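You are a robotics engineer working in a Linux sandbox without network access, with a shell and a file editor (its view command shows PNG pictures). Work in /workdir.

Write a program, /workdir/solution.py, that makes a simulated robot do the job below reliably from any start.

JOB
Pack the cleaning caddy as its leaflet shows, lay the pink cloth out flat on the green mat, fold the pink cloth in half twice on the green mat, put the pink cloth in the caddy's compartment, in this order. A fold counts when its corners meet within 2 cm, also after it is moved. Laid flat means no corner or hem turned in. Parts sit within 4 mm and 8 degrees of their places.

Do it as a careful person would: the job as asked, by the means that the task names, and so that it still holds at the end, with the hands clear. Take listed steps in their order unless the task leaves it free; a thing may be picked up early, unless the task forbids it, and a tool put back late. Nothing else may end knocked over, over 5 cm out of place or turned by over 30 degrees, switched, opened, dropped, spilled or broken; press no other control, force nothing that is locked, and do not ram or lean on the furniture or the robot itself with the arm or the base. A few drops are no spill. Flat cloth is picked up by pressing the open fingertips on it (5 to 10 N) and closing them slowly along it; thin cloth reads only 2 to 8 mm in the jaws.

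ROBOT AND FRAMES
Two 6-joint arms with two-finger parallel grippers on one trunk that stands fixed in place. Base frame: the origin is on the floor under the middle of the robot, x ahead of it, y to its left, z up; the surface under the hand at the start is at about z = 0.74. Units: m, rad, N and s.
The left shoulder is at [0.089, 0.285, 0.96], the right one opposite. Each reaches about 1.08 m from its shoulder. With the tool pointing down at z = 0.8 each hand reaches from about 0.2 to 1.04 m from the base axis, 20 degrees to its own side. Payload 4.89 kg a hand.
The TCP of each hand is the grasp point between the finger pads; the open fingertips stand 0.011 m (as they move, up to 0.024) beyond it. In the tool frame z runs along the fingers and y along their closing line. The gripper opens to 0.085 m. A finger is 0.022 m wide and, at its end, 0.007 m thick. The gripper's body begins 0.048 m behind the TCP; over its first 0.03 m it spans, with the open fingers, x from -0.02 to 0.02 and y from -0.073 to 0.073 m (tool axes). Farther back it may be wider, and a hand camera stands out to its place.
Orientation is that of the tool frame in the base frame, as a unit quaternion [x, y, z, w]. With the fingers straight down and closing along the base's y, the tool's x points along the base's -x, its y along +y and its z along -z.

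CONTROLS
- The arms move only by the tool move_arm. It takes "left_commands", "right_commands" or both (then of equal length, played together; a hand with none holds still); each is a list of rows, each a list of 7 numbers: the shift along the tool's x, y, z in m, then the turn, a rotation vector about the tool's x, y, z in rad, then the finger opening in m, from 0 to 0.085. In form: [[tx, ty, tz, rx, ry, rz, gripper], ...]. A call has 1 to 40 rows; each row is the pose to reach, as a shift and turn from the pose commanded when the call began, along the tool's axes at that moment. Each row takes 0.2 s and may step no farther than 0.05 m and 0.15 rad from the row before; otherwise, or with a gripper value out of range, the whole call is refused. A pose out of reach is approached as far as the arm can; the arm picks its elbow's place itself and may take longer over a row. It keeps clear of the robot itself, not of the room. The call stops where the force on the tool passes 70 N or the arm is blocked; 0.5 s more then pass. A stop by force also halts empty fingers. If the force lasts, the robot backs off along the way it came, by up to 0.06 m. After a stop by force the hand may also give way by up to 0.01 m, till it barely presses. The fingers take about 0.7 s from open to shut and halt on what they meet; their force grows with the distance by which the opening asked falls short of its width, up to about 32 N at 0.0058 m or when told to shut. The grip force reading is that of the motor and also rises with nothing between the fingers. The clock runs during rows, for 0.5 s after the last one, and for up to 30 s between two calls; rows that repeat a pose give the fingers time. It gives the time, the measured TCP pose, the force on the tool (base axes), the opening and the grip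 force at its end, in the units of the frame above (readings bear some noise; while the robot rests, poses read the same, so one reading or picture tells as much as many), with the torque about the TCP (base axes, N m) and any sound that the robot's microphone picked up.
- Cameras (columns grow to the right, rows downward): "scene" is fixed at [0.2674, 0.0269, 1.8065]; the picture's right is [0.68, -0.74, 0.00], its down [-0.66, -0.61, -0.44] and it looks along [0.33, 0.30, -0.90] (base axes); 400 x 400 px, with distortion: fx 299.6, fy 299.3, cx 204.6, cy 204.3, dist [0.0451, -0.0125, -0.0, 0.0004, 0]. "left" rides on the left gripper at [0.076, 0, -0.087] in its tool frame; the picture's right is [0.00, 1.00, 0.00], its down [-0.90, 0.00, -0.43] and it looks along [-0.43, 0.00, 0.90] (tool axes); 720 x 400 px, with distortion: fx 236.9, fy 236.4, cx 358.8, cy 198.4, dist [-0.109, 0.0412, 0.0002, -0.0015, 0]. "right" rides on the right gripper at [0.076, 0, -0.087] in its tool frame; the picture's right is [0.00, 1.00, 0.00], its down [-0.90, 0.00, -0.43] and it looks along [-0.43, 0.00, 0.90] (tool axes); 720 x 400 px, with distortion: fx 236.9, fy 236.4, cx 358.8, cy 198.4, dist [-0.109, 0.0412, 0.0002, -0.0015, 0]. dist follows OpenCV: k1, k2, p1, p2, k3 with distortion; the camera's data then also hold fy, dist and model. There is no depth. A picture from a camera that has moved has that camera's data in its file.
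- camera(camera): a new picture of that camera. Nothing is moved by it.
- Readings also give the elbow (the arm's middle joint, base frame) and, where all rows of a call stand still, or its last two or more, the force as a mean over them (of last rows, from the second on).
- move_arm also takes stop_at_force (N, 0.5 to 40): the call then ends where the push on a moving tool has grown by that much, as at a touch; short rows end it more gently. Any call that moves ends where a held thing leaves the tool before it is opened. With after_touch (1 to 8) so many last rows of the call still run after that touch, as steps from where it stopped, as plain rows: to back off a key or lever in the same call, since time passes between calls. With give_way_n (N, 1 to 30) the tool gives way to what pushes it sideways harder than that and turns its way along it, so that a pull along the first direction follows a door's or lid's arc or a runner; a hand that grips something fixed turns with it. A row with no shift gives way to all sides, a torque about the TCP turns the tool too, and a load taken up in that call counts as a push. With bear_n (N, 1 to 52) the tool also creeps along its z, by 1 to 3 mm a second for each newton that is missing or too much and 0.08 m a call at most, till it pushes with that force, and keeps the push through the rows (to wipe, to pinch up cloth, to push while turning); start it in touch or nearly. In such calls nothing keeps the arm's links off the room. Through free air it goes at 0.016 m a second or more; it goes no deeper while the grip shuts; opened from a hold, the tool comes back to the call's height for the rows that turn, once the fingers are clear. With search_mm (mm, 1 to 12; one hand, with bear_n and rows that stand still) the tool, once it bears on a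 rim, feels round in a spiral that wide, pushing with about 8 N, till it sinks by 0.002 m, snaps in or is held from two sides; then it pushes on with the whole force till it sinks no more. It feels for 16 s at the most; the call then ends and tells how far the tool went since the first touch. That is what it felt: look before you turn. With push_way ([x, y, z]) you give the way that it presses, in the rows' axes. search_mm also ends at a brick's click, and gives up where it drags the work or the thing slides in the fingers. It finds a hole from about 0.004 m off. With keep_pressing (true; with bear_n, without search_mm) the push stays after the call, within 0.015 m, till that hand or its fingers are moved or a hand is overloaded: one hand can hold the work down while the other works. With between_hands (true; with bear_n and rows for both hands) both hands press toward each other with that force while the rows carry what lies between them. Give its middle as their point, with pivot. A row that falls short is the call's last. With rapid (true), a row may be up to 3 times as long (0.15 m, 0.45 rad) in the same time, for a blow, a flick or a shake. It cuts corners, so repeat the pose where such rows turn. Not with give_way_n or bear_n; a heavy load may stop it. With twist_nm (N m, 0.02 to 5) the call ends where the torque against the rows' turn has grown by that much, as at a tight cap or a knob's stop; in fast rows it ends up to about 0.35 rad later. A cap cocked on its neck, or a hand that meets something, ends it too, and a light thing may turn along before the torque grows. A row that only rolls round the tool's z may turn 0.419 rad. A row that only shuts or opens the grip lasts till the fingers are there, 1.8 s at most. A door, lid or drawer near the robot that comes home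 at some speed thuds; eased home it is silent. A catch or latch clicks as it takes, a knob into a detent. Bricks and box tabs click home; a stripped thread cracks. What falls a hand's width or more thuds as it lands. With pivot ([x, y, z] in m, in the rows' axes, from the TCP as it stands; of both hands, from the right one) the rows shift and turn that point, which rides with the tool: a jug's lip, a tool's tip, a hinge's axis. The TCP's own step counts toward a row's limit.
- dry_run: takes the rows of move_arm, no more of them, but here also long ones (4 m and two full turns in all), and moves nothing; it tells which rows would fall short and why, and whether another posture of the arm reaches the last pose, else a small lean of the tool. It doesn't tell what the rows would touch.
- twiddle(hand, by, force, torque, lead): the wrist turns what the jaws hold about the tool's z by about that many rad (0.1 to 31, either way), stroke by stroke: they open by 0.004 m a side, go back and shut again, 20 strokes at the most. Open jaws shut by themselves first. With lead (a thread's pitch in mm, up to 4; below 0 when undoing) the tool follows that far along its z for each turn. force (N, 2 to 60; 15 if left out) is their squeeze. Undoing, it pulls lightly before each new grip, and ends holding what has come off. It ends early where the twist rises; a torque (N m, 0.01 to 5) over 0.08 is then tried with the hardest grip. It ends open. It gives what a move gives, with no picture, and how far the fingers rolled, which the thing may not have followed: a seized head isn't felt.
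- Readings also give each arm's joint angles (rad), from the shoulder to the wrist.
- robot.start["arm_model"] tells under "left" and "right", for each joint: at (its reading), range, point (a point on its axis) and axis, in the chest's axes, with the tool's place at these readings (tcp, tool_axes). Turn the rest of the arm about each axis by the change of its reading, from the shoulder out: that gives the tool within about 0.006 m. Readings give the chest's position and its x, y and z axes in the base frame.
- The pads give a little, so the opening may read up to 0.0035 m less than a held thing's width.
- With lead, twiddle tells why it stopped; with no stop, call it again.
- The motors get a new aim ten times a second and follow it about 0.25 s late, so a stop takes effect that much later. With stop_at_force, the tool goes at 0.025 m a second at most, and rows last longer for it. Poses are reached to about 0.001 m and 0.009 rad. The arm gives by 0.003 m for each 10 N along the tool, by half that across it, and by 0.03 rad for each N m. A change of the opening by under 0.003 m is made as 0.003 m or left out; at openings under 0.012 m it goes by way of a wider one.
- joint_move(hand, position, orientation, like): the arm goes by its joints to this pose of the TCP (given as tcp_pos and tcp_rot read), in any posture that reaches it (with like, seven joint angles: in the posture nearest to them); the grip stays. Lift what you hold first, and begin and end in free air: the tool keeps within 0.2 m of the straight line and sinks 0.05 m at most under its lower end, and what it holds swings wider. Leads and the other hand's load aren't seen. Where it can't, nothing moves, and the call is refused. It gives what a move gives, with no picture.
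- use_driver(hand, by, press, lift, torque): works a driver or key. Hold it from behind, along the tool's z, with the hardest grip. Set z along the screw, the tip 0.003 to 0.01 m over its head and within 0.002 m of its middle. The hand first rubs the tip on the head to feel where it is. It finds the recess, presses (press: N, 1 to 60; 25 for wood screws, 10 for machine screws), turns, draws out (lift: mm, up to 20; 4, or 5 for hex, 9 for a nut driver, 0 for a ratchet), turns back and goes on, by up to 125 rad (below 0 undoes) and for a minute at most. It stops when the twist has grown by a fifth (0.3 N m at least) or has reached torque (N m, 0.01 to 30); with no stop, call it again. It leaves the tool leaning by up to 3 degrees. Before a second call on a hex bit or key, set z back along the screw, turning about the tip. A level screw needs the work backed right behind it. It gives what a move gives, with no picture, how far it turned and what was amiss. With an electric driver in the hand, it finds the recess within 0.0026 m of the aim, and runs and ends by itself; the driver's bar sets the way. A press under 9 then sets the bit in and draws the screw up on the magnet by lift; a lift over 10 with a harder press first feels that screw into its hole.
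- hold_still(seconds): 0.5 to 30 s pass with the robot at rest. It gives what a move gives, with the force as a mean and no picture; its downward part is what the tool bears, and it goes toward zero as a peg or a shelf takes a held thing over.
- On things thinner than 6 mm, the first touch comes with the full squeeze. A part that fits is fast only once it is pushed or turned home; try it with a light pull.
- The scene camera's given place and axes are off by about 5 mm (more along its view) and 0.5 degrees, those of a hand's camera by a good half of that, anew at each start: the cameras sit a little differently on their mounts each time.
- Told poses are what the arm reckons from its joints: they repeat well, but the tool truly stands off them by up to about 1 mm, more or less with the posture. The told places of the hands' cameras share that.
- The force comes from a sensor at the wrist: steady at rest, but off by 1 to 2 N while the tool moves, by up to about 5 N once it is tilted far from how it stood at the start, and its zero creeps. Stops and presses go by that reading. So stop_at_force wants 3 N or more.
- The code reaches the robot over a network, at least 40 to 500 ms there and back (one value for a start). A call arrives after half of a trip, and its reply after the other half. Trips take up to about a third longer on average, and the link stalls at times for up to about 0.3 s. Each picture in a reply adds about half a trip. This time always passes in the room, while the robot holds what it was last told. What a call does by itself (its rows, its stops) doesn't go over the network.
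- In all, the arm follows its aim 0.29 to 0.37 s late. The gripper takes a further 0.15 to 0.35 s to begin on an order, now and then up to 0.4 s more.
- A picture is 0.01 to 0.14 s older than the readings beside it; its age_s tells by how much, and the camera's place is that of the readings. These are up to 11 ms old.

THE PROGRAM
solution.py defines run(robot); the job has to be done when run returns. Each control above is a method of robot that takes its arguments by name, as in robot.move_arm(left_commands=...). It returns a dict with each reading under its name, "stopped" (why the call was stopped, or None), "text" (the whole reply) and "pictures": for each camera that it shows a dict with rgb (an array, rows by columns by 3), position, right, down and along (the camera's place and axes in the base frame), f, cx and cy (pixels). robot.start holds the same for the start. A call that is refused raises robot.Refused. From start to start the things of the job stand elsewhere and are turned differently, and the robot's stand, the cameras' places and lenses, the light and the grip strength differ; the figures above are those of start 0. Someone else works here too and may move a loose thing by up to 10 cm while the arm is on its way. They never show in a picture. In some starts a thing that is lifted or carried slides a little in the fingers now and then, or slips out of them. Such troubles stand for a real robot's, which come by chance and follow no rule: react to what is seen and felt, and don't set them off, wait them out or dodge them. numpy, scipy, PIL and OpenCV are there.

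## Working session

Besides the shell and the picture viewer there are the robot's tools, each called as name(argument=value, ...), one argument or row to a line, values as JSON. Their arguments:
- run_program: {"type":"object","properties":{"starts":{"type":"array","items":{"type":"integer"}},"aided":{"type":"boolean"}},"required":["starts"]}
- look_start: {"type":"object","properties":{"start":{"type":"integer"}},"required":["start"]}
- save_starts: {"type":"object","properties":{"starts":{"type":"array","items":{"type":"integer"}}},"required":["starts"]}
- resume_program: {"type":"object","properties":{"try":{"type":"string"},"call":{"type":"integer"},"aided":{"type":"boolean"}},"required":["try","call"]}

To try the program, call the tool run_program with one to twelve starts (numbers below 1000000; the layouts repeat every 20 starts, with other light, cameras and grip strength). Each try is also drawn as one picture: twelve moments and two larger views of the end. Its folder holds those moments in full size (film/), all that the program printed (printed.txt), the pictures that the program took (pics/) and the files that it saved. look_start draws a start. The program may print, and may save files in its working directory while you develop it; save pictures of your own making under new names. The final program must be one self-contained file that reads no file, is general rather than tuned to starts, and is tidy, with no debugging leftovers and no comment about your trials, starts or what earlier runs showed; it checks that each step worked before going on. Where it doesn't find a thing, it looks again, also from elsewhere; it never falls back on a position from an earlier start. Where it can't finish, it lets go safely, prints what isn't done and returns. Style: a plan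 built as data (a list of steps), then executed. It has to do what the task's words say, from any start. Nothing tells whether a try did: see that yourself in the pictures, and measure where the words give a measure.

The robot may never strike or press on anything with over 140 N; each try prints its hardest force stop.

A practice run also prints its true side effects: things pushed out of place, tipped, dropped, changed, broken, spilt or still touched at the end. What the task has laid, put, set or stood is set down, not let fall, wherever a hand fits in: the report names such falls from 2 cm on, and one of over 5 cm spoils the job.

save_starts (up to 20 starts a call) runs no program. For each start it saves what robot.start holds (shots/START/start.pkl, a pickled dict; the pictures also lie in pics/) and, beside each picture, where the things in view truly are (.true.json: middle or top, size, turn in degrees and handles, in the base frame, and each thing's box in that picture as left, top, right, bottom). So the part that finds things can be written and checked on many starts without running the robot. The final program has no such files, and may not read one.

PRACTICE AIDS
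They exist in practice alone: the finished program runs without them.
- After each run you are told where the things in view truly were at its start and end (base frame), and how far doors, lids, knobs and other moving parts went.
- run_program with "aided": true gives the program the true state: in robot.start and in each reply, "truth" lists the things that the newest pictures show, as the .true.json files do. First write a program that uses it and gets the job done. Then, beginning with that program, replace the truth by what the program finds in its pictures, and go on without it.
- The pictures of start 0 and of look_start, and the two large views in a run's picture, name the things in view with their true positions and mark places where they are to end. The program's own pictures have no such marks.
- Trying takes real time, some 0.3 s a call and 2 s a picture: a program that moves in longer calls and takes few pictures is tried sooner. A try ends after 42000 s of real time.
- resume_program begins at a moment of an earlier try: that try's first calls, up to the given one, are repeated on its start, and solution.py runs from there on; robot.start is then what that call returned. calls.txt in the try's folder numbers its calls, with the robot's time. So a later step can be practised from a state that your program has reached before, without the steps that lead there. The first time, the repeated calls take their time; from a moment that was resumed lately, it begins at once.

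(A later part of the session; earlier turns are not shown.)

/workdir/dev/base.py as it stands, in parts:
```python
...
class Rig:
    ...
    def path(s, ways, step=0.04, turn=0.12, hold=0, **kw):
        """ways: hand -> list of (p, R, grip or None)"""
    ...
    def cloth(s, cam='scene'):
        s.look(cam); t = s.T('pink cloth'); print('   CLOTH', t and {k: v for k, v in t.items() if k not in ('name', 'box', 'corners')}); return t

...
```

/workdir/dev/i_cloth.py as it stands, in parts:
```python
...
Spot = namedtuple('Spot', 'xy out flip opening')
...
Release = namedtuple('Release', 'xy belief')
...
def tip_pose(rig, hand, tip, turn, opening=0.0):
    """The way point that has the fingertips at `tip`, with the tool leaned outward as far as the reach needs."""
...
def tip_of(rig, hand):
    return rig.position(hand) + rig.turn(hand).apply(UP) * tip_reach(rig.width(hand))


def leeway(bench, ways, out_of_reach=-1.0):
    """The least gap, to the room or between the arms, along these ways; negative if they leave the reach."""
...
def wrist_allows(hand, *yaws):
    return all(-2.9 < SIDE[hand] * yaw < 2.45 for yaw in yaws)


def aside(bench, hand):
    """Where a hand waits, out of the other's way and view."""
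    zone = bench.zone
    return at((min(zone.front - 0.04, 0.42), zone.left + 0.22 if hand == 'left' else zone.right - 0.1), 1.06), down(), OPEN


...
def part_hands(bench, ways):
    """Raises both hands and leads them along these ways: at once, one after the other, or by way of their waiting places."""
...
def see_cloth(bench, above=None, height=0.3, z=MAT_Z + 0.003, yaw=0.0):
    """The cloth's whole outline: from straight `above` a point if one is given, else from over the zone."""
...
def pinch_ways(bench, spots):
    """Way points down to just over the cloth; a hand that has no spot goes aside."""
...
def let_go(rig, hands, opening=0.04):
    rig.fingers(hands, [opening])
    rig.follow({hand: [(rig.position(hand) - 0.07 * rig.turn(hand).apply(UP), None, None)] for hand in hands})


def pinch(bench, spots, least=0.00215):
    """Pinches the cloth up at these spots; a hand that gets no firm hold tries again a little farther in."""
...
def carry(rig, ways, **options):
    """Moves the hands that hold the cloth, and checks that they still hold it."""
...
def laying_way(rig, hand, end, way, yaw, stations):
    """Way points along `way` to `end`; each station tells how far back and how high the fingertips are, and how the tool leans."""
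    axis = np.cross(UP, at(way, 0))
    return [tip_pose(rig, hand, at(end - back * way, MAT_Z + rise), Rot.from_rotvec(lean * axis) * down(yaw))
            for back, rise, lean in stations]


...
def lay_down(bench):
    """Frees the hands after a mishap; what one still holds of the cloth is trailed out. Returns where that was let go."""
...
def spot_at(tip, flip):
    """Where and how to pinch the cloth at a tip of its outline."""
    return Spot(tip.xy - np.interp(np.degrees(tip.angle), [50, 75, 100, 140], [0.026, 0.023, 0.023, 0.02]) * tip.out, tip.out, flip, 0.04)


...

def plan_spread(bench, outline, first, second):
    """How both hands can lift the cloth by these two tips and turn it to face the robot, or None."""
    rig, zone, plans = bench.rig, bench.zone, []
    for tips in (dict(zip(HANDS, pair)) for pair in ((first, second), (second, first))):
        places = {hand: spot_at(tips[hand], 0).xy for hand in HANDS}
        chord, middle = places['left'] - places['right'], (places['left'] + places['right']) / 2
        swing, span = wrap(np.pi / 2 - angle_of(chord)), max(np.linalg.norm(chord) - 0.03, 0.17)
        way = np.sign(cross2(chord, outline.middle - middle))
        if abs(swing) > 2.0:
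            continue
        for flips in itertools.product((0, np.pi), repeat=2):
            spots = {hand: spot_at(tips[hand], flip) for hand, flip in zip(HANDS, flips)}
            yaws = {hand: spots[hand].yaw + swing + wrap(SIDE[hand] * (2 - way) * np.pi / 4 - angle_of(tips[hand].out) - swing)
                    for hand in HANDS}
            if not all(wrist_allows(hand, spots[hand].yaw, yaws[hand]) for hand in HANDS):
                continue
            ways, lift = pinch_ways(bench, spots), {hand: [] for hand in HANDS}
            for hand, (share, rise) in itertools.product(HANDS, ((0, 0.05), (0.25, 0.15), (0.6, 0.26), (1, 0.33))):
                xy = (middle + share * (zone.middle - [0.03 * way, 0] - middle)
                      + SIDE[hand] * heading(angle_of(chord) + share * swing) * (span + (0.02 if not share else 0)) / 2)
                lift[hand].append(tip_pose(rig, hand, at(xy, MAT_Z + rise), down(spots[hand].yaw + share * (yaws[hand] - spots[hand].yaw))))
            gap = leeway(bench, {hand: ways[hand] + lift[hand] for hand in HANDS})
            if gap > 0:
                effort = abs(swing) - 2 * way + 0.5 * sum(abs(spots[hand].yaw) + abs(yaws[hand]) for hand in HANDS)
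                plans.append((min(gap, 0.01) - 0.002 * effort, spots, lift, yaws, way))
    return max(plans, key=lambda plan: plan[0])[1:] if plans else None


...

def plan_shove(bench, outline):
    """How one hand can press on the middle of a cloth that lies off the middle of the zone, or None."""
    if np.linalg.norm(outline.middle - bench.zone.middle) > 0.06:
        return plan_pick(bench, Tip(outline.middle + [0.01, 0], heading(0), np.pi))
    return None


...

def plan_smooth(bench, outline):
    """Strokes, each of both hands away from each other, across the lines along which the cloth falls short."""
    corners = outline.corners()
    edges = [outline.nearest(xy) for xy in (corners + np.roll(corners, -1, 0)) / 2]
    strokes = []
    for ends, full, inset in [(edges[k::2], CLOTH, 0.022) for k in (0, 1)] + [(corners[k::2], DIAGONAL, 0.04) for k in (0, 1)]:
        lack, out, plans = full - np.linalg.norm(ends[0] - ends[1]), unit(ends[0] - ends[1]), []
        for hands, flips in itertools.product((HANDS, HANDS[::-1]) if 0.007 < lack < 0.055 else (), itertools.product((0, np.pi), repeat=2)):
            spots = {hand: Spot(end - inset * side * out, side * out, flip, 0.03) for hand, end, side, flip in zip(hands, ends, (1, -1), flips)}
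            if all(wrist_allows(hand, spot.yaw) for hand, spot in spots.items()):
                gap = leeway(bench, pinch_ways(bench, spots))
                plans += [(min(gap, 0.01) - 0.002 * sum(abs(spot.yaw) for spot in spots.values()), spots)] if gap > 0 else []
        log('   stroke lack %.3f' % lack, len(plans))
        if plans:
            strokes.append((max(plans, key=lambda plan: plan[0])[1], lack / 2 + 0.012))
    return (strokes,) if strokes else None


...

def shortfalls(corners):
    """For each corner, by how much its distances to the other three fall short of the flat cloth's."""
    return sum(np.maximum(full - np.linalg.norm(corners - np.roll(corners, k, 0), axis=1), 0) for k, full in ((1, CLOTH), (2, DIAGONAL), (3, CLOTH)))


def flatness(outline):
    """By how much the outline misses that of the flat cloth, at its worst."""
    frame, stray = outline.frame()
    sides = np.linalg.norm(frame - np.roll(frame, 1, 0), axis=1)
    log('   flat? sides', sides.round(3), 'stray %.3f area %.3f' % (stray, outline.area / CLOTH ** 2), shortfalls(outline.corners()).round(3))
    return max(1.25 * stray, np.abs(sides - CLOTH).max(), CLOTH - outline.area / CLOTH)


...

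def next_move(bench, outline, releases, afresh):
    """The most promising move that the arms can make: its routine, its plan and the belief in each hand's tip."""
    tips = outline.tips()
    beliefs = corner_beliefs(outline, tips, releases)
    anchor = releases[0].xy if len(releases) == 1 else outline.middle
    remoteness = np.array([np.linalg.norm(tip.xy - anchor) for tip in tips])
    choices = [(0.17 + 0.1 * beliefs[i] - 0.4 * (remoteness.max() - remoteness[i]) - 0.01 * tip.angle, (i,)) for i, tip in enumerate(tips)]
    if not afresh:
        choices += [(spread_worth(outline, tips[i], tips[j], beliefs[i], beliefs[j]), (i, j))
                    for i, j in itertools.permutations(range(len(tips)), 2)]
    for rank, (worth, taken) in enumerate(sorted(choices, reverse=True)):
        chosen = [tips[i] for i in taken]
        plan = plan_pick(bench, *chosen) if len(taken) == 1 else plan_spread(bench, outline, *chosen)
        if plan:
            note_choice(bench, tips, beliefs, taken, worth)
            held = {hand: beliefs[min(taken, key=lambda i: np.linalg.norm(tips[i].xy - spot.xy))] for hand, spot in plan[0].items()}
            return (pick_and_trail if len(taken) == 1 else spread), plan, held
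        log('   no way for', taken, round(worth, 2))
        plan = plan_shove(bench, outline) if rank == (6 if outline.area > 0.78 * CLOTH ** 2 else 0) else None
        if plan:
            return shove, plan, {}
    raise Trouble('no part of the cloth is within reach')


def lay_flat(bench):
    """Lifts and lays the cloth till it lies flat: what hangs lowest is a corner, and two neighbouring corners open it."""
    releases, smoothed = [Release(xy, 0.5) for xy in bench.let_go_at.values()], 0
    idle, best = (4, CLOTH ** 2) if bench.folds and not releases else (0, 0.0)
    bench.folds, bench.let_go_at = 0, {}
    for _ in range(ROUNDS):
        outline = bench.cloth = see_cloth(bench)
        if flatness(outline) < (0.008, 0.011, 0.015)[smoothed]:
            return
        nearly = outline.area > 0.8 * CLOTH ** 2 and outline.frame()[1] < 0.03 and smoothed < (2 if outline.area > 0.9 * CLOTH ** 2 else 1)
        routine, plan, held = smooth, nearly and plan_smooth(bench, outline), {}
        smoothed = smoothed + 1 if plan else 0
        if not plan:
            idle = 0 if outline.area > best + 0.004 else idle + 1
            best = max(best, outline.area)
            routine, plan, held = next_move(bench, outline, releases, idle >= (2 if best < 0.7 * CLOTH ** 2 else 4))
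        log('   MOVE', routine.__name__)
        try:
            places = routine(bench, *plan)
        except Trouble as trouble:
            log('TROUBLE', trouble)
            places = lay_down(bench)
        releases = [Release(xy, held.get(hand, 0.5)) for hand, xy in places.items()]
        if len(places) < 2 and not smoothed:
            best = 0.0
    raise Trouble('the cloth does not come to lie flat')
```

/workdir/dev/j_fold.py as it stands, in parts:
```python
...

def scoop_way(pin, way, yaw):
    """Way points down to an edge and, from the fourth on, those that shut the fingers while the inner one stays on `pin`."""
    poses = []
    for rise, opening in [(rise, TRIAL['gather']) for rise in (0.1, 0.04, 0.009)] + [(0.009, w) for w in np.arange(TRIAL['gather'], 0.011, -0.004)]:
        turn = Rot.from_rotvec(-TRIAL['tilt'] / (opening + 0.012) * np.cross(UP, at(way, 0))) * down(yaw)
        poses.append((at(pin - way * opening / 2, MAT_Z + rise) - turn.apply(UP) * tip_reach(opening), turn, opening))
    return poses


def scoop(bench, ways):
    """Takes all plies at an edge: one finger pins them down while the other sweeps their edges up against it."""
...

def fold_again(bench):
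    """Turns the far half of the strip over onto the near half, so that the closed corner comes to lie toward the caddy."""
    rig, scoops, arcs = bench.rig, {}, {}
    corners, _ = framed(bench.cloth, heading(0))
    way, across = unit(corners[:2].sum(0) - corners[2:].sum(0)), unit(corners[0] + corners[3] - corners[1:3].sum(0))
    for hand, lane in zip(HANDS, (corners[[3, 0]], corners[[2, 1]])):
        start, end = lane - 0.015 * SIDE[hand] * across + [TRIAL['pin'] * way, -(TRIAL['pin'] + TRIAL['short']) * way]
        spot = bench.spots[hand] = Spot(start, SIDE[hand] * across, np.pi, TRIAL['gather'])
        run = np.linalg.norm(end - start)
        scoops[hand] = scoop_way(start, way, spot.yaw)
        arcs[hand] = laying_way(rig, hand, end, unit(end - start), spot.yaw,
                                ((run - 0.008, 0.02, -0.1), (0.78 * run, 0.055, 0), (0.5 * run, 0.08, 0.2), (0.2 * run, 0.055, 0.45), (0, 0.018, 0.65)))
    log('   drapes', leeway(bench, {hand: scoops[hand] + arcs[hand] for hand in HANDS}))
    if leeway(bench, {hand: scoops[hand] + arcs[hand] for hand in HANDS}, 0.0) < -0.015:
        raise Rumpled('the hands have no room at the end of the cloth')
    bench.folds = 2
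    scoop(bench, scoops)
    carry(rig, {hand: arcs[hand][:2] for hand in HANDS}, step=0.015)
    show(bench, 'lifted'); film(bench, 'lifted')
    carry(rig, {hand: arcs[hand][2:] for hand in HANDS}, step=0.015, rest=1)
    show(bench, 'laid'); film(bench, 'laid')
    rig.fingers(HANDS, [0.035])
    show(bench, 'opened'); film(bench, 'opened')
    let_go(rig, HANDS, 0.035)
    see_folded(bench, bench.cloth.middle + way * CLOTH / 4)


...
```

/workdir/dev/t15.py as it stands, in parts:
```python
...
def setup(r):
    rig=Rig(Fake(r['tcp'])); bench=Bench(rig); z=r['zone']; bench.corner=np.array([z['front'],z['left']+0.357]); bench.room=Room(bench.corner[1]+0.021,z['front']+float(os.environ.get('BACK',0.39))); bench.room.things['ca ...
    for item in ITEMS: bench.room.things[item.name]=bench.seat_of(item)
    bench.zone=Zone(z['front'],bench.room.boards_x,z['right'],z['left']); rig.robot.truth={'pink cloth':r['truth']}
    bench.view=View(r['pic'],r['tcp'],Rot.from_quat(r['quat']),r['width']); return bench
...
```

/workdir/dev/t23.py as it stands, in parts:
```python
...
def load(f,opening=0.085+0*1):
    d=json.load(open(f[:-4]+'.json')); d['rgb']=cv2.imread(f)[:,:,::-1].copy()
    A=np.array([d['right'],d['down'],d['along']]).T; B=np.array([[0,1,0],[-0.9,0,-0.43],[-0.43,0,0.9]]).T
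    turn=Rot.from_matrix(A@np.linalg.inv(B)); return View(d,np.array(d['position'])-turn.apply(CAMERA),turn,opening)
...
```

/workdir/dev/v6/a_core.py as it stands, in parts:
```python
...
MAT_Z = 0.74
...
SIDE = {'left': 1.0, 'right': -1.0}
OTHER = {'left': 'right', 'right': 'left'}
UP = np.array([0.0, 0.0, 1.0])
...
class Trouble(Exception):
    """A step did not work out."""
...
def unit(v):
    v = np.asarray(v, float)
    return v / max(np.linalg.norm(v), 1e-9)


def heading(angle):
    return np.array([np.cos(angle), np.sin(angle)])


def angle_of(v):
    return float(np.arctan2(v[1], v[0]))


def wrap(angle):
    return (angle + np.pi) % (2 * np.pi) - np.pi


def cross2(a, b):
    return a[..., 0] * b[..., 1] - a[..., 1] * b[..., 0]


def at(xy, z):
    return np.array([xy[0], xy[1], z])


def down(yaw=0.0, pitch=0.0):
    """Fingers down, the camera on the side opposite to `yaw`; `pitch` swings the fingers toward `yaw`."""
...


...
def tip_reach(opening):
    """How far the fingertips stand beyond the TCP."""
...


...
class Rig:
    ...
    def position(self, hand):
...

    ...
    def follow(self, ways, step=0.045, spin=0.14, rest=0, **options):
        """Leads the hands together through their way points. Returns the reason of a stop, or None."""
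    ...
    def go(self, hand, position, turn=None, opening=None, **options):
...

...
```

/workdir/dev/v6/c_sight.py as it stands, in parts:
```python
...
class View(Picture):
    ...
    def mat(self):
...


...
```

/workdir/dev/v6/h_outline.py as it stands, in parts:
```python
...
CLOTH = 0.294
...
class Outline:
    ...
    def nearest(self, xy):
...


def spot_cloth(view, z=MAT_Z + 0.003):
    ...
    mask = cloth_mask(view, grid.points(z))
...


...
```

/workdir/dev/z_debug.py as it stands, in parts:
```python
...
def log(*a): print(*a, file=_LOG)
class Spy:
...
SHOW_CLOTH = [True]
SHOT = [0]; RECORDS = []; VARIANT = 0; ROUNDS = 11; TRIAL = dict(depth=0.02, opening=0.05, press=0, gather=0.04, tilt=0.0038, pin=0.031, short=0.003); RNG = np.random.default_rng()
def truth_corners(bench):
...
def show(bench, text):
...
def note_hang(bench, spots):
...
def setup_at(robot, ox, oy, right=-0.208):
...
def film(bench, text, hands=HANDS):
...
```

View /workdir/my/a.png

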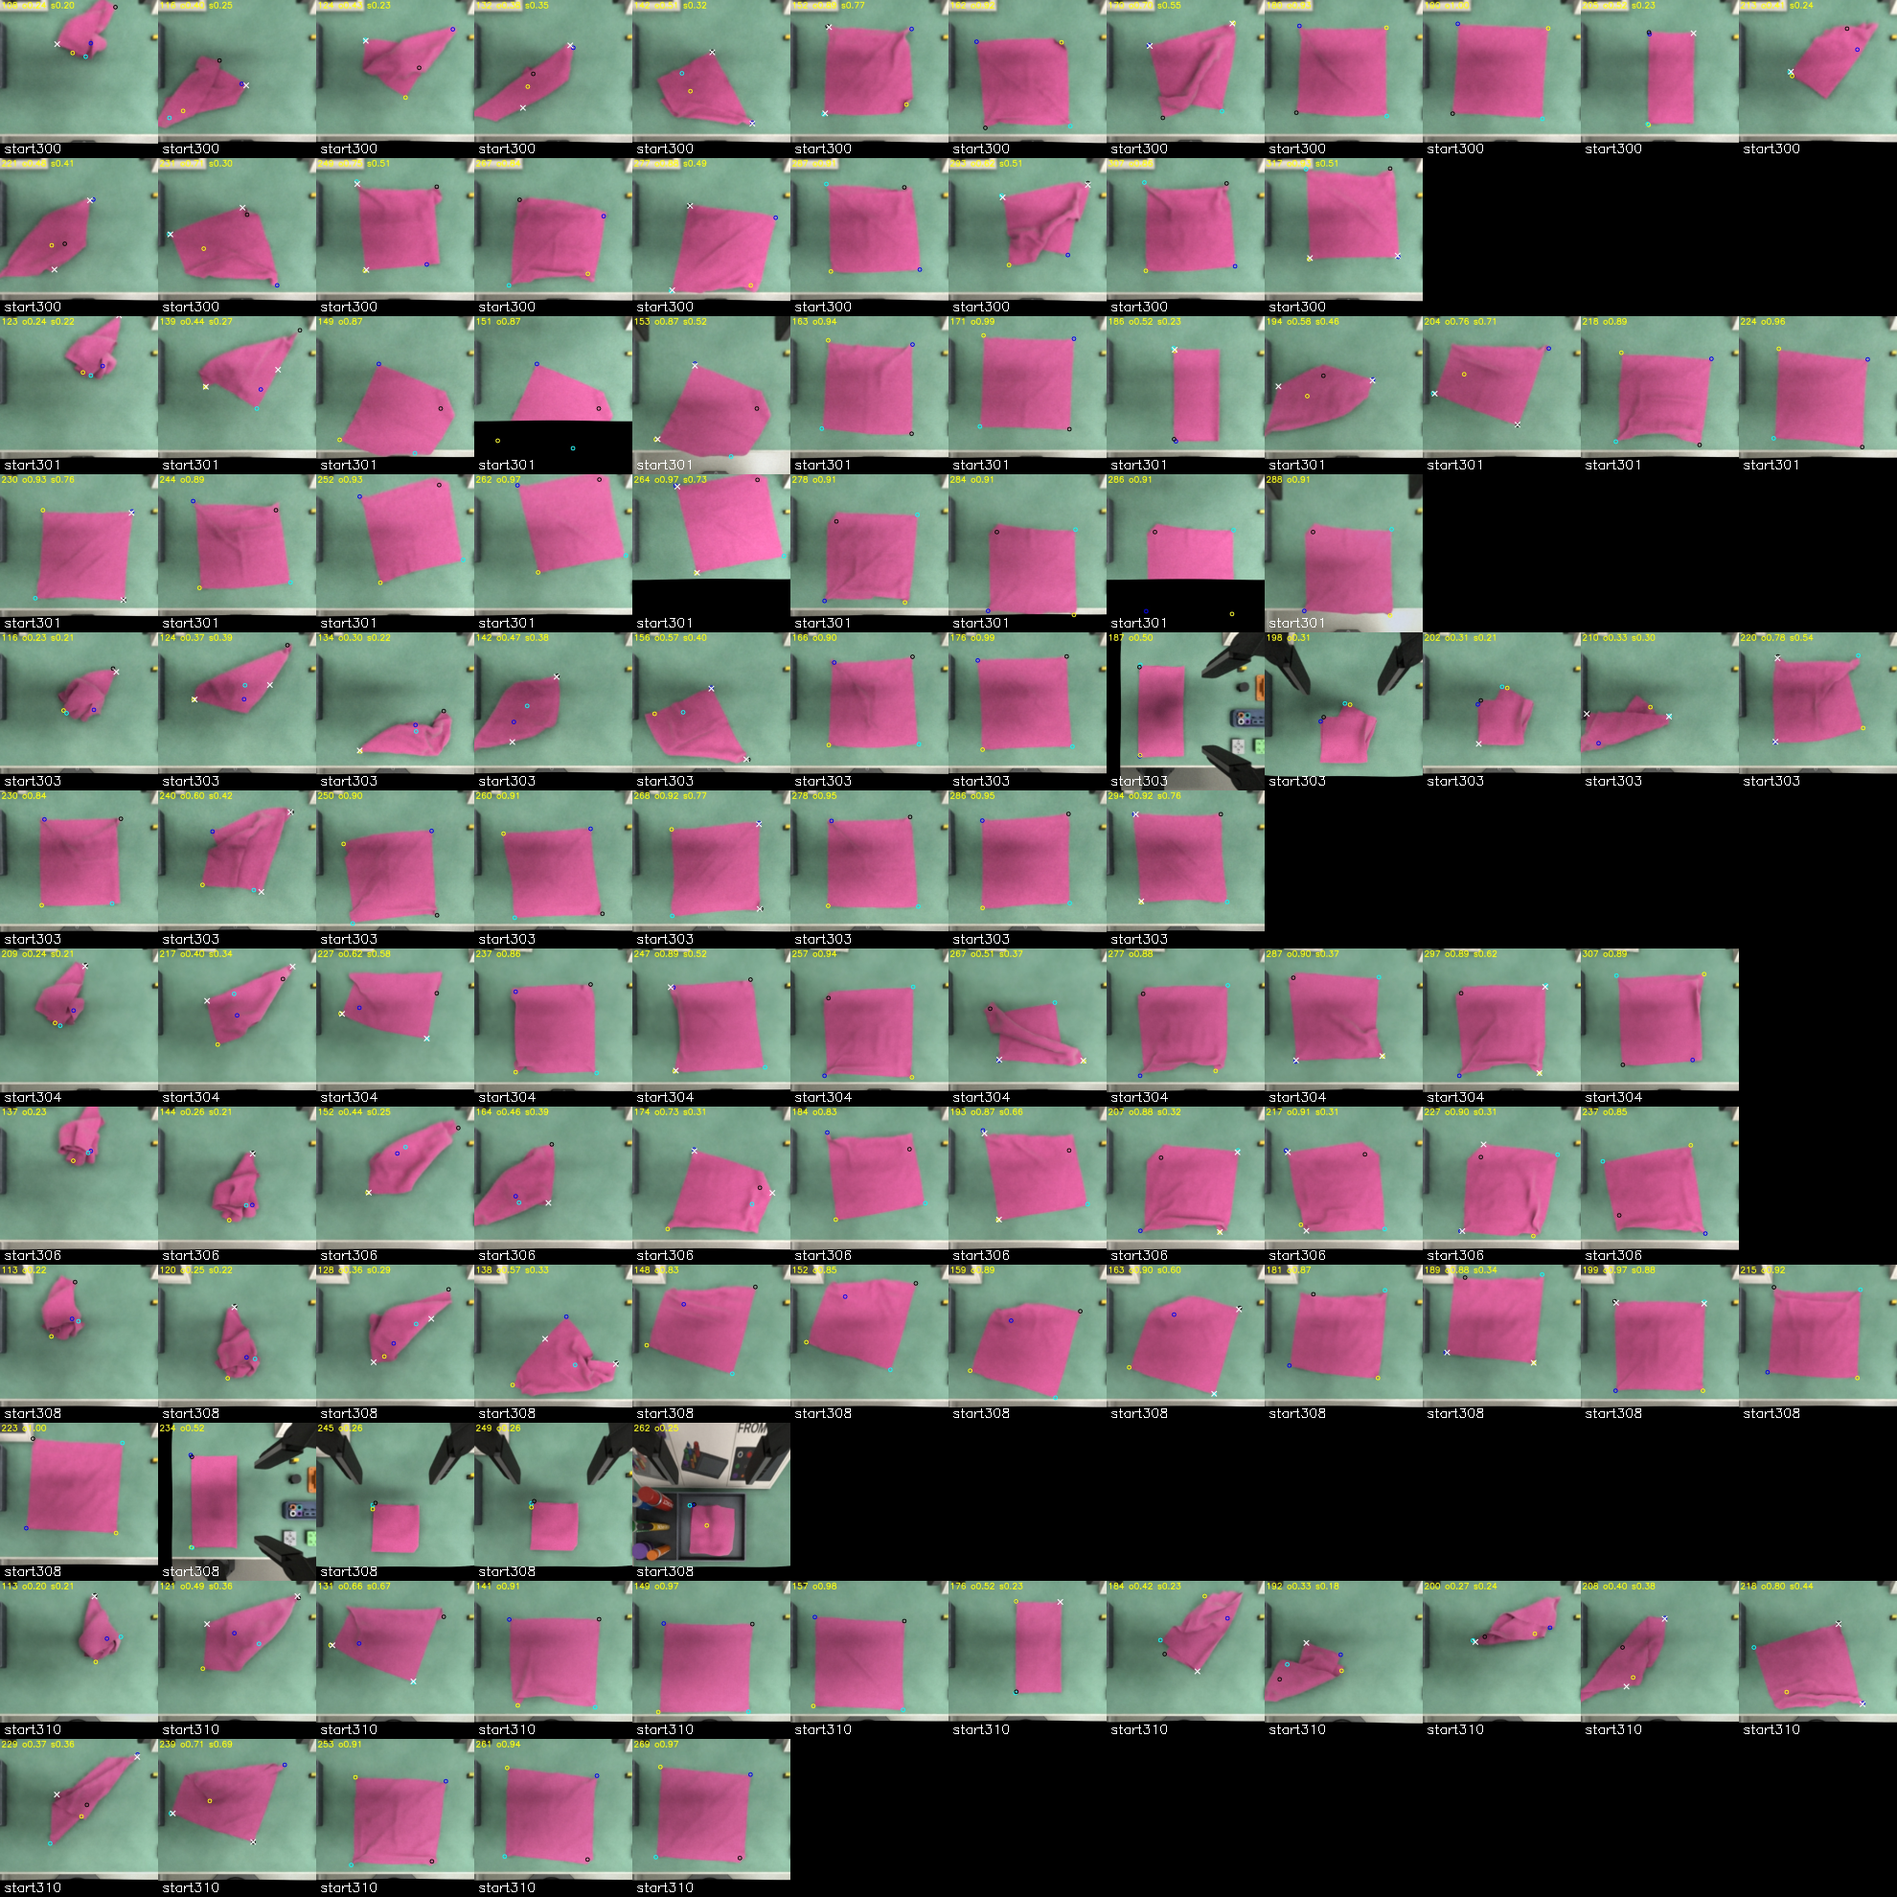

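```bash
cd /workdir; python3 - <<'EOF'
s=open('dev/i_cloth.py').read()

# --- spread: always over the front edge, optionally turning the cloth over
a=s.index("def plan_spread"); b=s.index("def plan_shove")
new='''def plan_spread(bench, outline, first, second, turn_over):
    """How both hands can lift the cloth by these two tips and turn it to face the robot, or None."""
    rig, zone, plans = bench.rig, bench.zone, []
    for tips in (dict(zip(HANDS, pair)) for pair in ((first, second), (second, first))):
        places = {hand: spot_at(tips[hand], 0).xy for hand in HANDS}
        chord, middle = places['left'] - places['right'], (places['left'] + places['right']) / 2
        swing, span = wrap(np.pi / 2 - angle_of(chord)), max(np.linalg.norm(chord) - 0.03, 0.17)
        face = np.sign(cross2(chord, outline.middle - middle))
        if abs(swing) > 2.0 or (turn_over and face > 0):
            continue
        for flips in itertools.product((0, np.pi), repeat=2):
            spots = {hand: spot_at(tips[hand], flip) for hand, flip in zip(HANDS, flips)}
            yaws = {hand: spots[hand].yaw + swing + wrap(SIDE[hand] * (np.pi / 4 if face > 0 else TRIAL['flip']) - angle_of(tips[hand].out) - swing)
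                    for hand in HANDS}
            if not all(wrist_allows(hand, spots[hand].yaw, yaws[hand]) for hand in HANDS):
                continue
            ways, lift = pinch_ways(bench, spots), {hand: [] for hand in HANDS}
            for hand, (share, rise) in itertools.product(HANDS, ((0, 0.05), (0.25, 0.15), (0.6, 0.26), (1, 0.33))):
                xy = (middle + share * (zone.middle - [0.03, 0] - middle)
                      + SIDE[hand] * heading(angle_of(chord) + share * swing) * (span + (0.02 if not share else 0)) / 2)
                lift[hand].append(tip_pose(rig, hand, at(xy, MAT_Z + rise), down(spots[hand].yaw + share * (yaws[hand] - spots[hand].yaw))))
            gap = leeway(bench, {hand: ways[hand] + lift[hand] for hand in HANDS})
            if gap > 0:
                effort = abs(swing) - 2 * face + 0.5 * sum(abs(spots[hand].yaw) + abs(yaws[hand]) for hand in HANDS)
                plans.append((min(gap, 0.01) - 0.002 * effort, spots, lift, yaws, face))
    if plans: log('   FACE', max(plans, key=lambda plan: plan[0])[4])
    return max(plans, key=lambda plan: plan[0])[1:4] if plans else None


def spread(bench, spots, lift, yaws):
    """Holds the cloth up taut between both hands and draws it out on the mat. Returns where it was let go.

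    It is drawn up over the bench's front edge, which turns out whatever is tucked under.
    """
    rig, zone = bench.rig, bench.zone
    pinch(bench, spots)
    carry(rig, lift, step=0.04)
    carry(rig, {hand: [(np.array([x, zone.middle[1] + SIDE[hand] * 0.185, z]), None, None)]
                for hand in HANDS for x, _, z in [rig.position(hand)]}, step=0.0025, stop_at_force=4)
    span = np.linalg.norm(tip_of(rig, 'left') - tip_of(rig, 'right'))
    log('   span %.3f' % span)
    if span > 0.35:
        raise Trouble('the hands hold opposite corners')
    ends = {hand: np.array([zone.front + 0.32, zone.middle[1] + SIDE[hand] * (span / 2 - 0.004)]) for hand in HANDS}
    stations = (0.39, 0.28, 0), (0.39, 0.11, 0), (0.28, 0.06, 0), (-0.01, 0.028, 0), (0, 0.007, 0)
    lay = {hand: laying_way(rig, hand, ends[hand], heading(0), yaws[hand], stations) for hand in HANDS}
    log('   lay leeway %.4f' % leeway(bench, lay))
    carry(rig, {hand: lay[hand][:1] for hand in HANDS}, step=0.025, rest=5)
    note_hang(bench, spots)
    carry(rig, {hand: lay[hand][1:] for hand in HANDS}, step=0.03)
    show(bench, 'laid')
    let_go(rig, HANDS)
    return ends


'''
s=s[:a]+new+s[b:]

a=s.index("def plan_smooth"); b=s.index("def shortfalls")
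new='''def short_lines(outline):
    """The lines of the weave, along the hems and midway between them, that fall short: their ends and what they lack."""
    frame, _ = outline.frame()
    lines = []
    for a, b, c, d in (frame, np.roll(frame, 1, 0)):
        ends = [np.array([outline.nearest(a + share * (d - a)), outline.nearest(b + share * (c - b))]) for share in (0.5, 0.11, 0.89)]
        lacks = [CLOTH - np.linalg.norm(first - second) for first, second in ends]
        lines += [line for line, least in zip(zip(ends, lacks), [0.004] + [max(lacks[0], 0) + 0.004] * 2) if line[1] > least]
    return lines


def cut_corners(outline):
    """The corners that are turned in: where the outline ends there, the direction out and the depth that is missing."""
    frame, _ = outline.frame()
    outs = [unit(corner - outline.middle) for corner in frame]
    depths = [((corner - outline.line) @ out).min() for corner, out in zip(frame, outs)]
    log('   corner depths', (1000 * np.array(depths)).round(1))
    return [(corner - depth * out, out, depth) for corner, out, depth in zip(frame, outs, depths) if depth > TRIAL['cut']]


def stroke(bench, ends, lack):
    """Draws the rucks out of a line of the cloth, under the shut fingers of both hands."""
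    rig, out, plans = bench.rig, unit(ends[0] - ends[1]), []
    for sides, yaw in itertools.product(((1, -1), (-1, 1)), (0.0, 0.8)):
        spots = {hand: Spot(ends.mean(0) + side * out * (CLOTH - lack - 0.075) / 2, heading(-SIDE[hand] * yaw), 0, 0.0)
                 for hand, side in zip(HANDS, sides)}
        ways = pinch_ways(bench, spots)
        drawn = {hand: [ways[hand][-1]] * 3 + [(ways[hand][-1][0] + at(side * out * (lack / 2 + 0.008), 0), None, None)] * 2
                 for hand, side in zip(HANDS, sides)}
        plans.append((min(leeway(bench, {hand: ways[hand] + drawn[hand] for hand in HANDS}), 0.005) - 0.001 * yaw, ways, drawn))
    gap, ways, drawn = max(plans, key=lambda plan: plan[0])
    log('   stroke lack %.3f gap %.3f' % (lack, gap), ends.round(3).tolist())
    if gap > -0.002:
        part_hands(bench, ways)
        rig.follow(drawn, step=0.008, bear_n=4)
        rig.follow({hand: [(rig.position(hand) + rise * UP, None, None) for rise in (0.002, 0.005, 0.02)] for hand in HANDS})
        show(bench, 'stroked')


def pinned_way(pin, out, yaw, openings, slope):
    """Way points down to `pin` and, from the fourth on, through these openings, while the finger that is farther in stays there.

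    The other finger stands out along `out`, lower by slope(opening) for each unit of the way.
    """
    poses = []
    for rise, opening in [(0.1, openings[0]), (0.04, openings[0])] + [(0.009, w) for w in (openings[0], *openings)]:
        turn = Rot.from_rotvec(slope(opening) * np.cross(UP, at(out, 0))) * down(yaw)
        poses.append((at(pin + out * opening / 2, MAT_Z + rise) - turn.apply(UP) * tip_reach(opening), turn, opening))
    return poses


def work_pinned(bench, ways, force, last):
    """Takes the hands down these pinned ways, bearing on the cloth, and ends with the `last` opening."""
    part_hands(bench, {hand: ways[hand][:3] if hand in ways else [aside(bench, hand)] * 3 for hand in HANDS})
    film(bench, 'over', ways)
    bench.rig.follow({hand: way[3:4] * 4 + [pose for pose in way[4:] for _ in range(2)] + [(*way[-1][:2], last)] * 2
                      for hand, way in ways.items()}, bear_n=force)
    show(bench, 'worked'); film(bench, 'worked', ways)


def brush(bench, edge, out, depth):
    """Turns out what lies turned in on top at this edge: one finger pins the cloth while the other sweeps outward."""
    openings, plans = np.arange(0.012, min(1.7 * depth + 0.045, 0.08), 0.005), []
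    for hand, side in itertools.product(HANDS, (1, -1)):
        yaw = wrap(angle_of(out) + side * np.pi / 2)
        way = pinned_way(edge - out * (depth + 0.028), out, yaw, openings, lambda opening: -0.02)
        if wrist_allows(hand, yaw):
            gap = leeway(bench, {hand: way, OTHER[hand]: [aside(bench, OTHER[hand])] * len(way)})
            plans.append((min(gap, 0.005) - 0.001 * abs(yaw), {hand: way}))
    gap, ways = max(plans, key=lambda plan: plan[0])
    log('   brush depth %.3f gap %.3f' % (depth, gap), edge.round(3), out.round(2))
    if gap > -0.005:
        work_pinned(bench, ways, 5, openings[-1])


def touch_up(bench, outline, touches):
    """Works on a cloth that is nearly flat without lifting it: strokes and brushes in turn. Tells whether there was work."""
    lines, corners = short_lines(outline), cut_corners(outline)
    if lines and touches.count(stroke) <= touches.count(brush) < 2:
        routine, jobs = stroke, lines
    elif touches.count(brush) < 2 and touches[-1:] != [brush]:
        hems = [(end, unit(end - ends.mean(0)), lack) for ends, lack in lines for end in ends if lack > 0.008]
        routine, jobs = brush, corners or sorted(hems, key=lambda hem: -hem[2])[:4]
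    else:
        return False
    log('   MOVE', routine.__name__, len(jobs))
    for job in jobs:
        routine(bench, *job)
    touches.append(routine)
    return bool(jobs)


'''
s=s[:a]+new+s[b:]

s=s.replace("def next_move(bench, outline, releases, afresh):","def next_move(bench, outline, releases, afresh, turn_over):")
s=s.replace("plan_spread(bench, outline, *chosen)","plan_spread(bench, outline, *chosen, turn_over)")
a=s.index("def lay_flat")
new='''def lay_flat(bench):
    """Lifts and lays the cloth till it lies flat: what hangs lowest is a corner, and two neighbouring corners open it."""
    releases, touches = [Release(xy, 0.5) for xy in bench.let_go_at.values()], []
    idle, best = (4, CLOTH ** 2) if bench.folds and not releases else (0, 0.0)
    bench.folds, bench.let_go_at = 0, {}
    for _ in range(ROUNDS):
        outline = bench.cloth = see_cloth(bench)
        nearly = outline.area > 0.8 * CLOTH ** 2 and outline.frame()[1] < 0.04
        if nearly:
            outline = bench.cloth = see_cloth(bench, outline.middle, 0.3)
        if flatness(outline) < 0.007 + 0.0015 * len(touches):
            return
        if nearly and touch_up(bench, outline, touches):
            releases = []
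            continue
        idle = 0 if outline.area > best + 0.004 else idle + 1
        best = max(best, outline.area)
        routine, plan, held = next_move(bench, outline, releases, idle >= (2 if best < 0.7 * CLOTH ** 2 else 6), nearly and brush in touches)
        log('   MOVE', routine.__name__)
        try:
            places = routine(bench, *plan)
        except Trouble as trouble:
            log('TROUBLE', trouble)
            places = lay_down(bench)
        releases, touches = [Release(xy, held.get(hand, 0.5)) for hand, xy in places.items()], []
        if len(places) < 2:
            best = 0.0
    raise Trouble('the cloth does not come to lie flat')
'''
s=s[:a]+new
open('dev/i_cloth.py','w').write(s)

s=open('dev/j_fold.py').read()
a=s.index("def scoop_way"); b=s.index("def fold_again")
s=s[:a]+s[b:]
s=s.replace("scoops[hand] = scoop_way(start, way, spot.yaw)","scoops[hand] = pinned_way(start, -way, spot.yaw, np.arange(TRIAL['gather'], 0.011, -0.004), lambda opening: 0.0038 / (opening + 0.012))")
s=s.replace("    scoop(bench, scoops)\n","    work_pinned(bench, scoops, 7, 0.0)\n")
open('dev/j_fold.py','w').write(s)
s=open('dev/z_debug.py').read()
s=s.replace("short=0.003)","short=0.0, flip=np.pi / 2, cut=0.006)")
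open('dev/z_debug.py','w').write(s)
EOF
cat > dev/r10.py <<'EOF'
def run(robot):
    robot = Spy(robot); bench = setup_at(robot, 0, 0); rig = bench.rig
    o = see_cloth(bench, np.array([0.676, 0.033]), 0.3); flatness(o); TRIAL['cut'] = -1
    c = cut_corners(o); TRIAL['cut'] = 0.006
    brush(bench, *max(c, key=lambda k: k[0] @ [1, 1]))
    o = see_cloth(bench, o.middle, 0.3); flatness(o); cut_corners(o)
    routine, plan, held = next_move(bench, o, [], False, True); log('MOVE', routine.__name__); routine(bench, *plan)
    global ROUNDS
    ROUNDS = 4
    try: lay_flat(bench)
    except Trouble as e: log('TROUBLE', e)
    print('clock', robot.clock)
EOF
python3 dev/t27.py | cut -c1-260 | head -2
cat > dev/t29.py <<'EOF'
import sys; sys.path.insert(0,'/workdir/dev')
import t15; from t15 import *
t15.log=lambda *a: print(*a) if not str(a[0]).startswith('   part') else None
for n in ('show','note_pinch','film','note_hang','note_choice'): setattr(t15,n,lambda *a:None)
for a in sys.argv[1:]:
    d,ks=a.split(':'); R=pickle.load(open(glob.glob('/workdir/runs/*'+d+'/cloth.pkl')[-1],'rb'))
    for r in [r for r in R if str(r['n']) in ks.split(',')]:
        bench=setup(r); o=spot_cloth(bench.view); print('==',d,r['n'],r['truth']['lies_open'],round(flatness(o),4)); t=time.time()
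        touches=[]; touch_up(bench,o,touches); touch_up(bench,o,touches)
        routine,plan,held=next_move(bench,o,[],False,True); routine(bench,*plan); print(routine.__name__,round(time.time()-t,1))
EOF
python3 dev/t29.py 032_start306:217,184 032_start300:189,162 032_start310:141
```

```text
(0, 0) |fold_once drapes [(-0.0, 11), (0.0047, 6)] part [0.059] |fold_again drapes -0.00600000000000004 part [-0.006, -0.007, -0.065, -0.009, -0.01] carry -0.006 carry -0.006 part [0.045] |stow part [0.171] part [0.026]
(-0.05, -0.05) |fold_once drapes [(-0.0, 11), (0.0047, 6)] part [0.059] |fold_again drapes -0.00600000000000004 part [-0.006, -0.007, -0.061, -0.009, -0.01] carry -0.006 carry -0.006 part [0.045] |stow part [0.171] part [0.019]
   flat? sides [0.274 0.298 0.228 0.28 ] stray 0.011 area 0.836 [0.053 0.081 0.115 0.049]
== 032_start306 184 0.83 0.0662
   corner depths [ 4.8  3.9 -3.  -7.5]
   MOVE stroke 4
   stroke lack 0.004 gap 0.005 [[0.753, 0.204], [0.784, -0.084]]
   stroke lack 0.016 gap 0.005 [[0.86, 0.213], [0.87, -0.065]]
   stroke lack 0.044 gap -0.010 [[0.891, 0.077], [0.644, 0.041]]
   stroke lack 0.057 gap -1.000 [[0.899, -0.03], [0.667, -0.073]]
   corner depths [ 4.8  3.9 -3.  -7.5]
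   MOVE brush 4
   brush depth 0.057 gap 0.004 [ 0.899 -0.03 ] [0.98 0.18]
   brush depth 0.057 gap 0.004 [ 0.667 -0.073] [-0.98 -0.18]
   brush depth 0.044 gap 0.004 [0.891 0.077] [0.99 0.15]
   brush depth 0.044 gap 0.004 [0.644 0.041] [-0.99 -0.15]
   FACE -1.0
   span 0.251
   lay leeway 0.0208
spread 2.3
   flat? sides [0.268 0.268 0.297 0.302] stray 0.036 area 0.910 [0.131 0.073 0.111 0.046]
== 032_start306 217 0.91 0.0456
   corner depths [ 7.7  4.  35.8  2.7]
   MOVE stroke 4
   stroke lack 0.006 gap 0.005 [[0.71, 0.241], [0.738, -0.045]]
   stroke lack 0.027 gap 0.005 [[0.609, 0.214], [0.623, -0.052]]
   stroke lack 0.011 gap 0.005 [[0.864, 0.119], [0.584, 0.076]]
   stroke lack 0.027 gap -0.001 [[0.847, 0.235], [0.585, 0.18]]
   corner depths [ 7.7  4.  35.8  2.7]
   MOVE brush 2
   brush depth 0.008 gap 0.004 [0.587 0.205] [-0.79  0.62]
   brush depth 0.036 gap 0.004 [ 0.857 -0.009] [ 0.78 -0.63]
   FACE -1.0
   span 0.243
   lay leeway 0.0208
spread 2.1
   flat? sides [0.274 0.277 0.288 0.297] stray 0.023 area 0.922 [0.071 0.052 0.08  0.034]
== 032_start300 162 0.92 0.0289
   corner depths [-5.6  2.3 22.9  5.9]
   MOVE stroke 4
   stroke lack 0.008 gap 0.005 [[0.63, 0.182], [0.631, -0.104]]
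   stroke lack 0.017 gap 0.005 [[0.523, 0.173], [0.519, -0.104]]
   stroke lack 0.011 gap 0.005 [[0.772, 0.049], [0.49, 0.032]]
   stroke lack 0.020 gap 0.005 [[0.764, 0.166], [0.491, 0.139]]
   corner depths [-5.6  2.3 22.9  5.9]
   MOVE brush 1
   brush depth 0.023 gap 0.004 [ 0.759 -0.083] [ 0.72 -0.7 ]
   FACE -1.0
   span 0.252
   lay leeway 0.0208
spread 1.7
   flat? sides [0.276 0.291 0.296 0.254] stray 0.025 area 0.895 [0.049 0.041 0.047 0.078]
== 032_start310 141 0.91 0.0399
   corner depths [ 0.5  5.1  5.9 -4.1]
   MOVE stroke 4
   stroke lack 0.024 gap 0.005 [[0.401, -0.023], [0.671, -0.025]]
   stroke lack 0.031 gap 0.001 [[0.405, 0.078], [0.668, 0.091]]
   stroke lack 0.007 gap 0.005 [[0.541, 0.123], [0.524, -0.164]]
   stroke lack 0.018 gap 0.005 [[0.444, 0.116], [0.411, -0.158]]
   corner depths [ 0.5  5.1  5.9 -4.1]
   MOVE brush 4
   brush depth 0.031 gap 0.003 [0.405 0.078] [-1.   -0.05]
   brush depth 0.031 gap 0.003 [0.668 0.091] [1.   0.05]
   brush depth 0.024 gap 0.003 [ 0.401 -0.023] [-1.  0.]
   brush depth 0.024 gap 0.003 [ 0.671 -0.025] [ 1. -0.]
   no way for (20, 10) 0.87
   no way for (10, 20) 0.87
   FACE -1.0
   span 0.261
   lay leeway 0.0208
spread 2.1
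```

```bash
cd /workdir; ls; ls dev; wc -l dev/*.py | tail -60; cat dev/mk.sh
```

```text
__pycache__
dev
my
pics
runs
shots
solution.py
start0
a_core.py
b_room.py
base.py
brief.sh
c_sight.py
camlib.py
d_items.py
e1.py
e2.py
e3.py
e4.py
e5.py
e_common.py
f_bench.py
films.py
g_pack.py
h_outline.py
i_cloth.py
i_cloth_v1.py
i_cloth_v2.py
j_fold.py
k_plan.py
mk.sh
mont.py
notes.py
off.py
r1.py
r10.py
r2.py
r2b.py
r4.py
r5.py
r6.py
r7.py
r8.py
r9.py
short.sh
snaps.py
t1.py
t10.py
t11.py
t12.py
t13.py
t14.py
t15.py
t16.py
t17.py
t18.py
t19.py
t2.py
t20.py
t21.py
t22.py
t23.py
t24.py
t25.py
t26.py
t27.py
t28.py
t29.py
t3.py
t4.py
t5.py
t6.py
t7.py
t8.py
t9.py
truth.py
v3
v4
v5
v6
w.sh
z_debug.py
zoom.py
    25 dev/e3.py
    21 dev/e4.py
    95 dev/e5.py
    72 dev/e_common.py
   125 dev/f_bench.py
     7 dev/films.py
   175 dev/g_pack.py
    87 dev/h_outline.py
   495 dev/i_cloth.py
   292 dev/i_cloth_v1.py
   321 dev/i_cloth_v2.py
   113 dev/j_fold.py
    57 dev/k_plan.py
    14 dev/mont.py
     9 dev/notes.py
     8 dev/off.py
    12 dev/r1.py
    12 dev/r10.py
    15 dev/r2.py
     9 dev/r2b.py
    10 dev/r4.py
     7 dev/r5.py
    23 dev/r6.py
     8 dev/r7.py
    19 dev/r8.py
     7 dev/r9.py
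     9 dev/snaps.py
    11 dev/t1.py
    40 dev/t10.py
    28 dev/t11.py
    22 dev/t12.py
    13 dev/t13.py
    12 dev/t14.py
    29 dev/t15.py
    20 dev/t16.py
    15 dev/t17.py
    38 dev/t18.py
    14 dev/t19.py
    15 dev/t2.py
    22 dev/t20.py
    18 dev/t21.py
    17 dev/t22.py
    24 dev/t23.py
    18 dev/t24.py
    21 dev/t25.py
    13 dev/t26.py
    31 dev/t27.py
    11 dev/t28.py
    10 dev/t29.py
    17 dev/t3.py
    17 dev/t4.py
    25 dev/t5.py
    12 dev/t6.py
    17 dev/t7.py
    38 dev/t8.py
    29 dev/t9.py
     7 dev/truth.py
   104 dev/z_debug.py
    18 dev/zoom.py
  3659 total
#!/bin/bash
cd /workdir/dev; cat a_core.py b_room.py c_sight.py d_items.py f_bench.py g_pack.py "$@" > ../solution.py; python3 -m pyflakes ../solution.py 2>/dev/null || python3 -m py_compile ../solution.py
```

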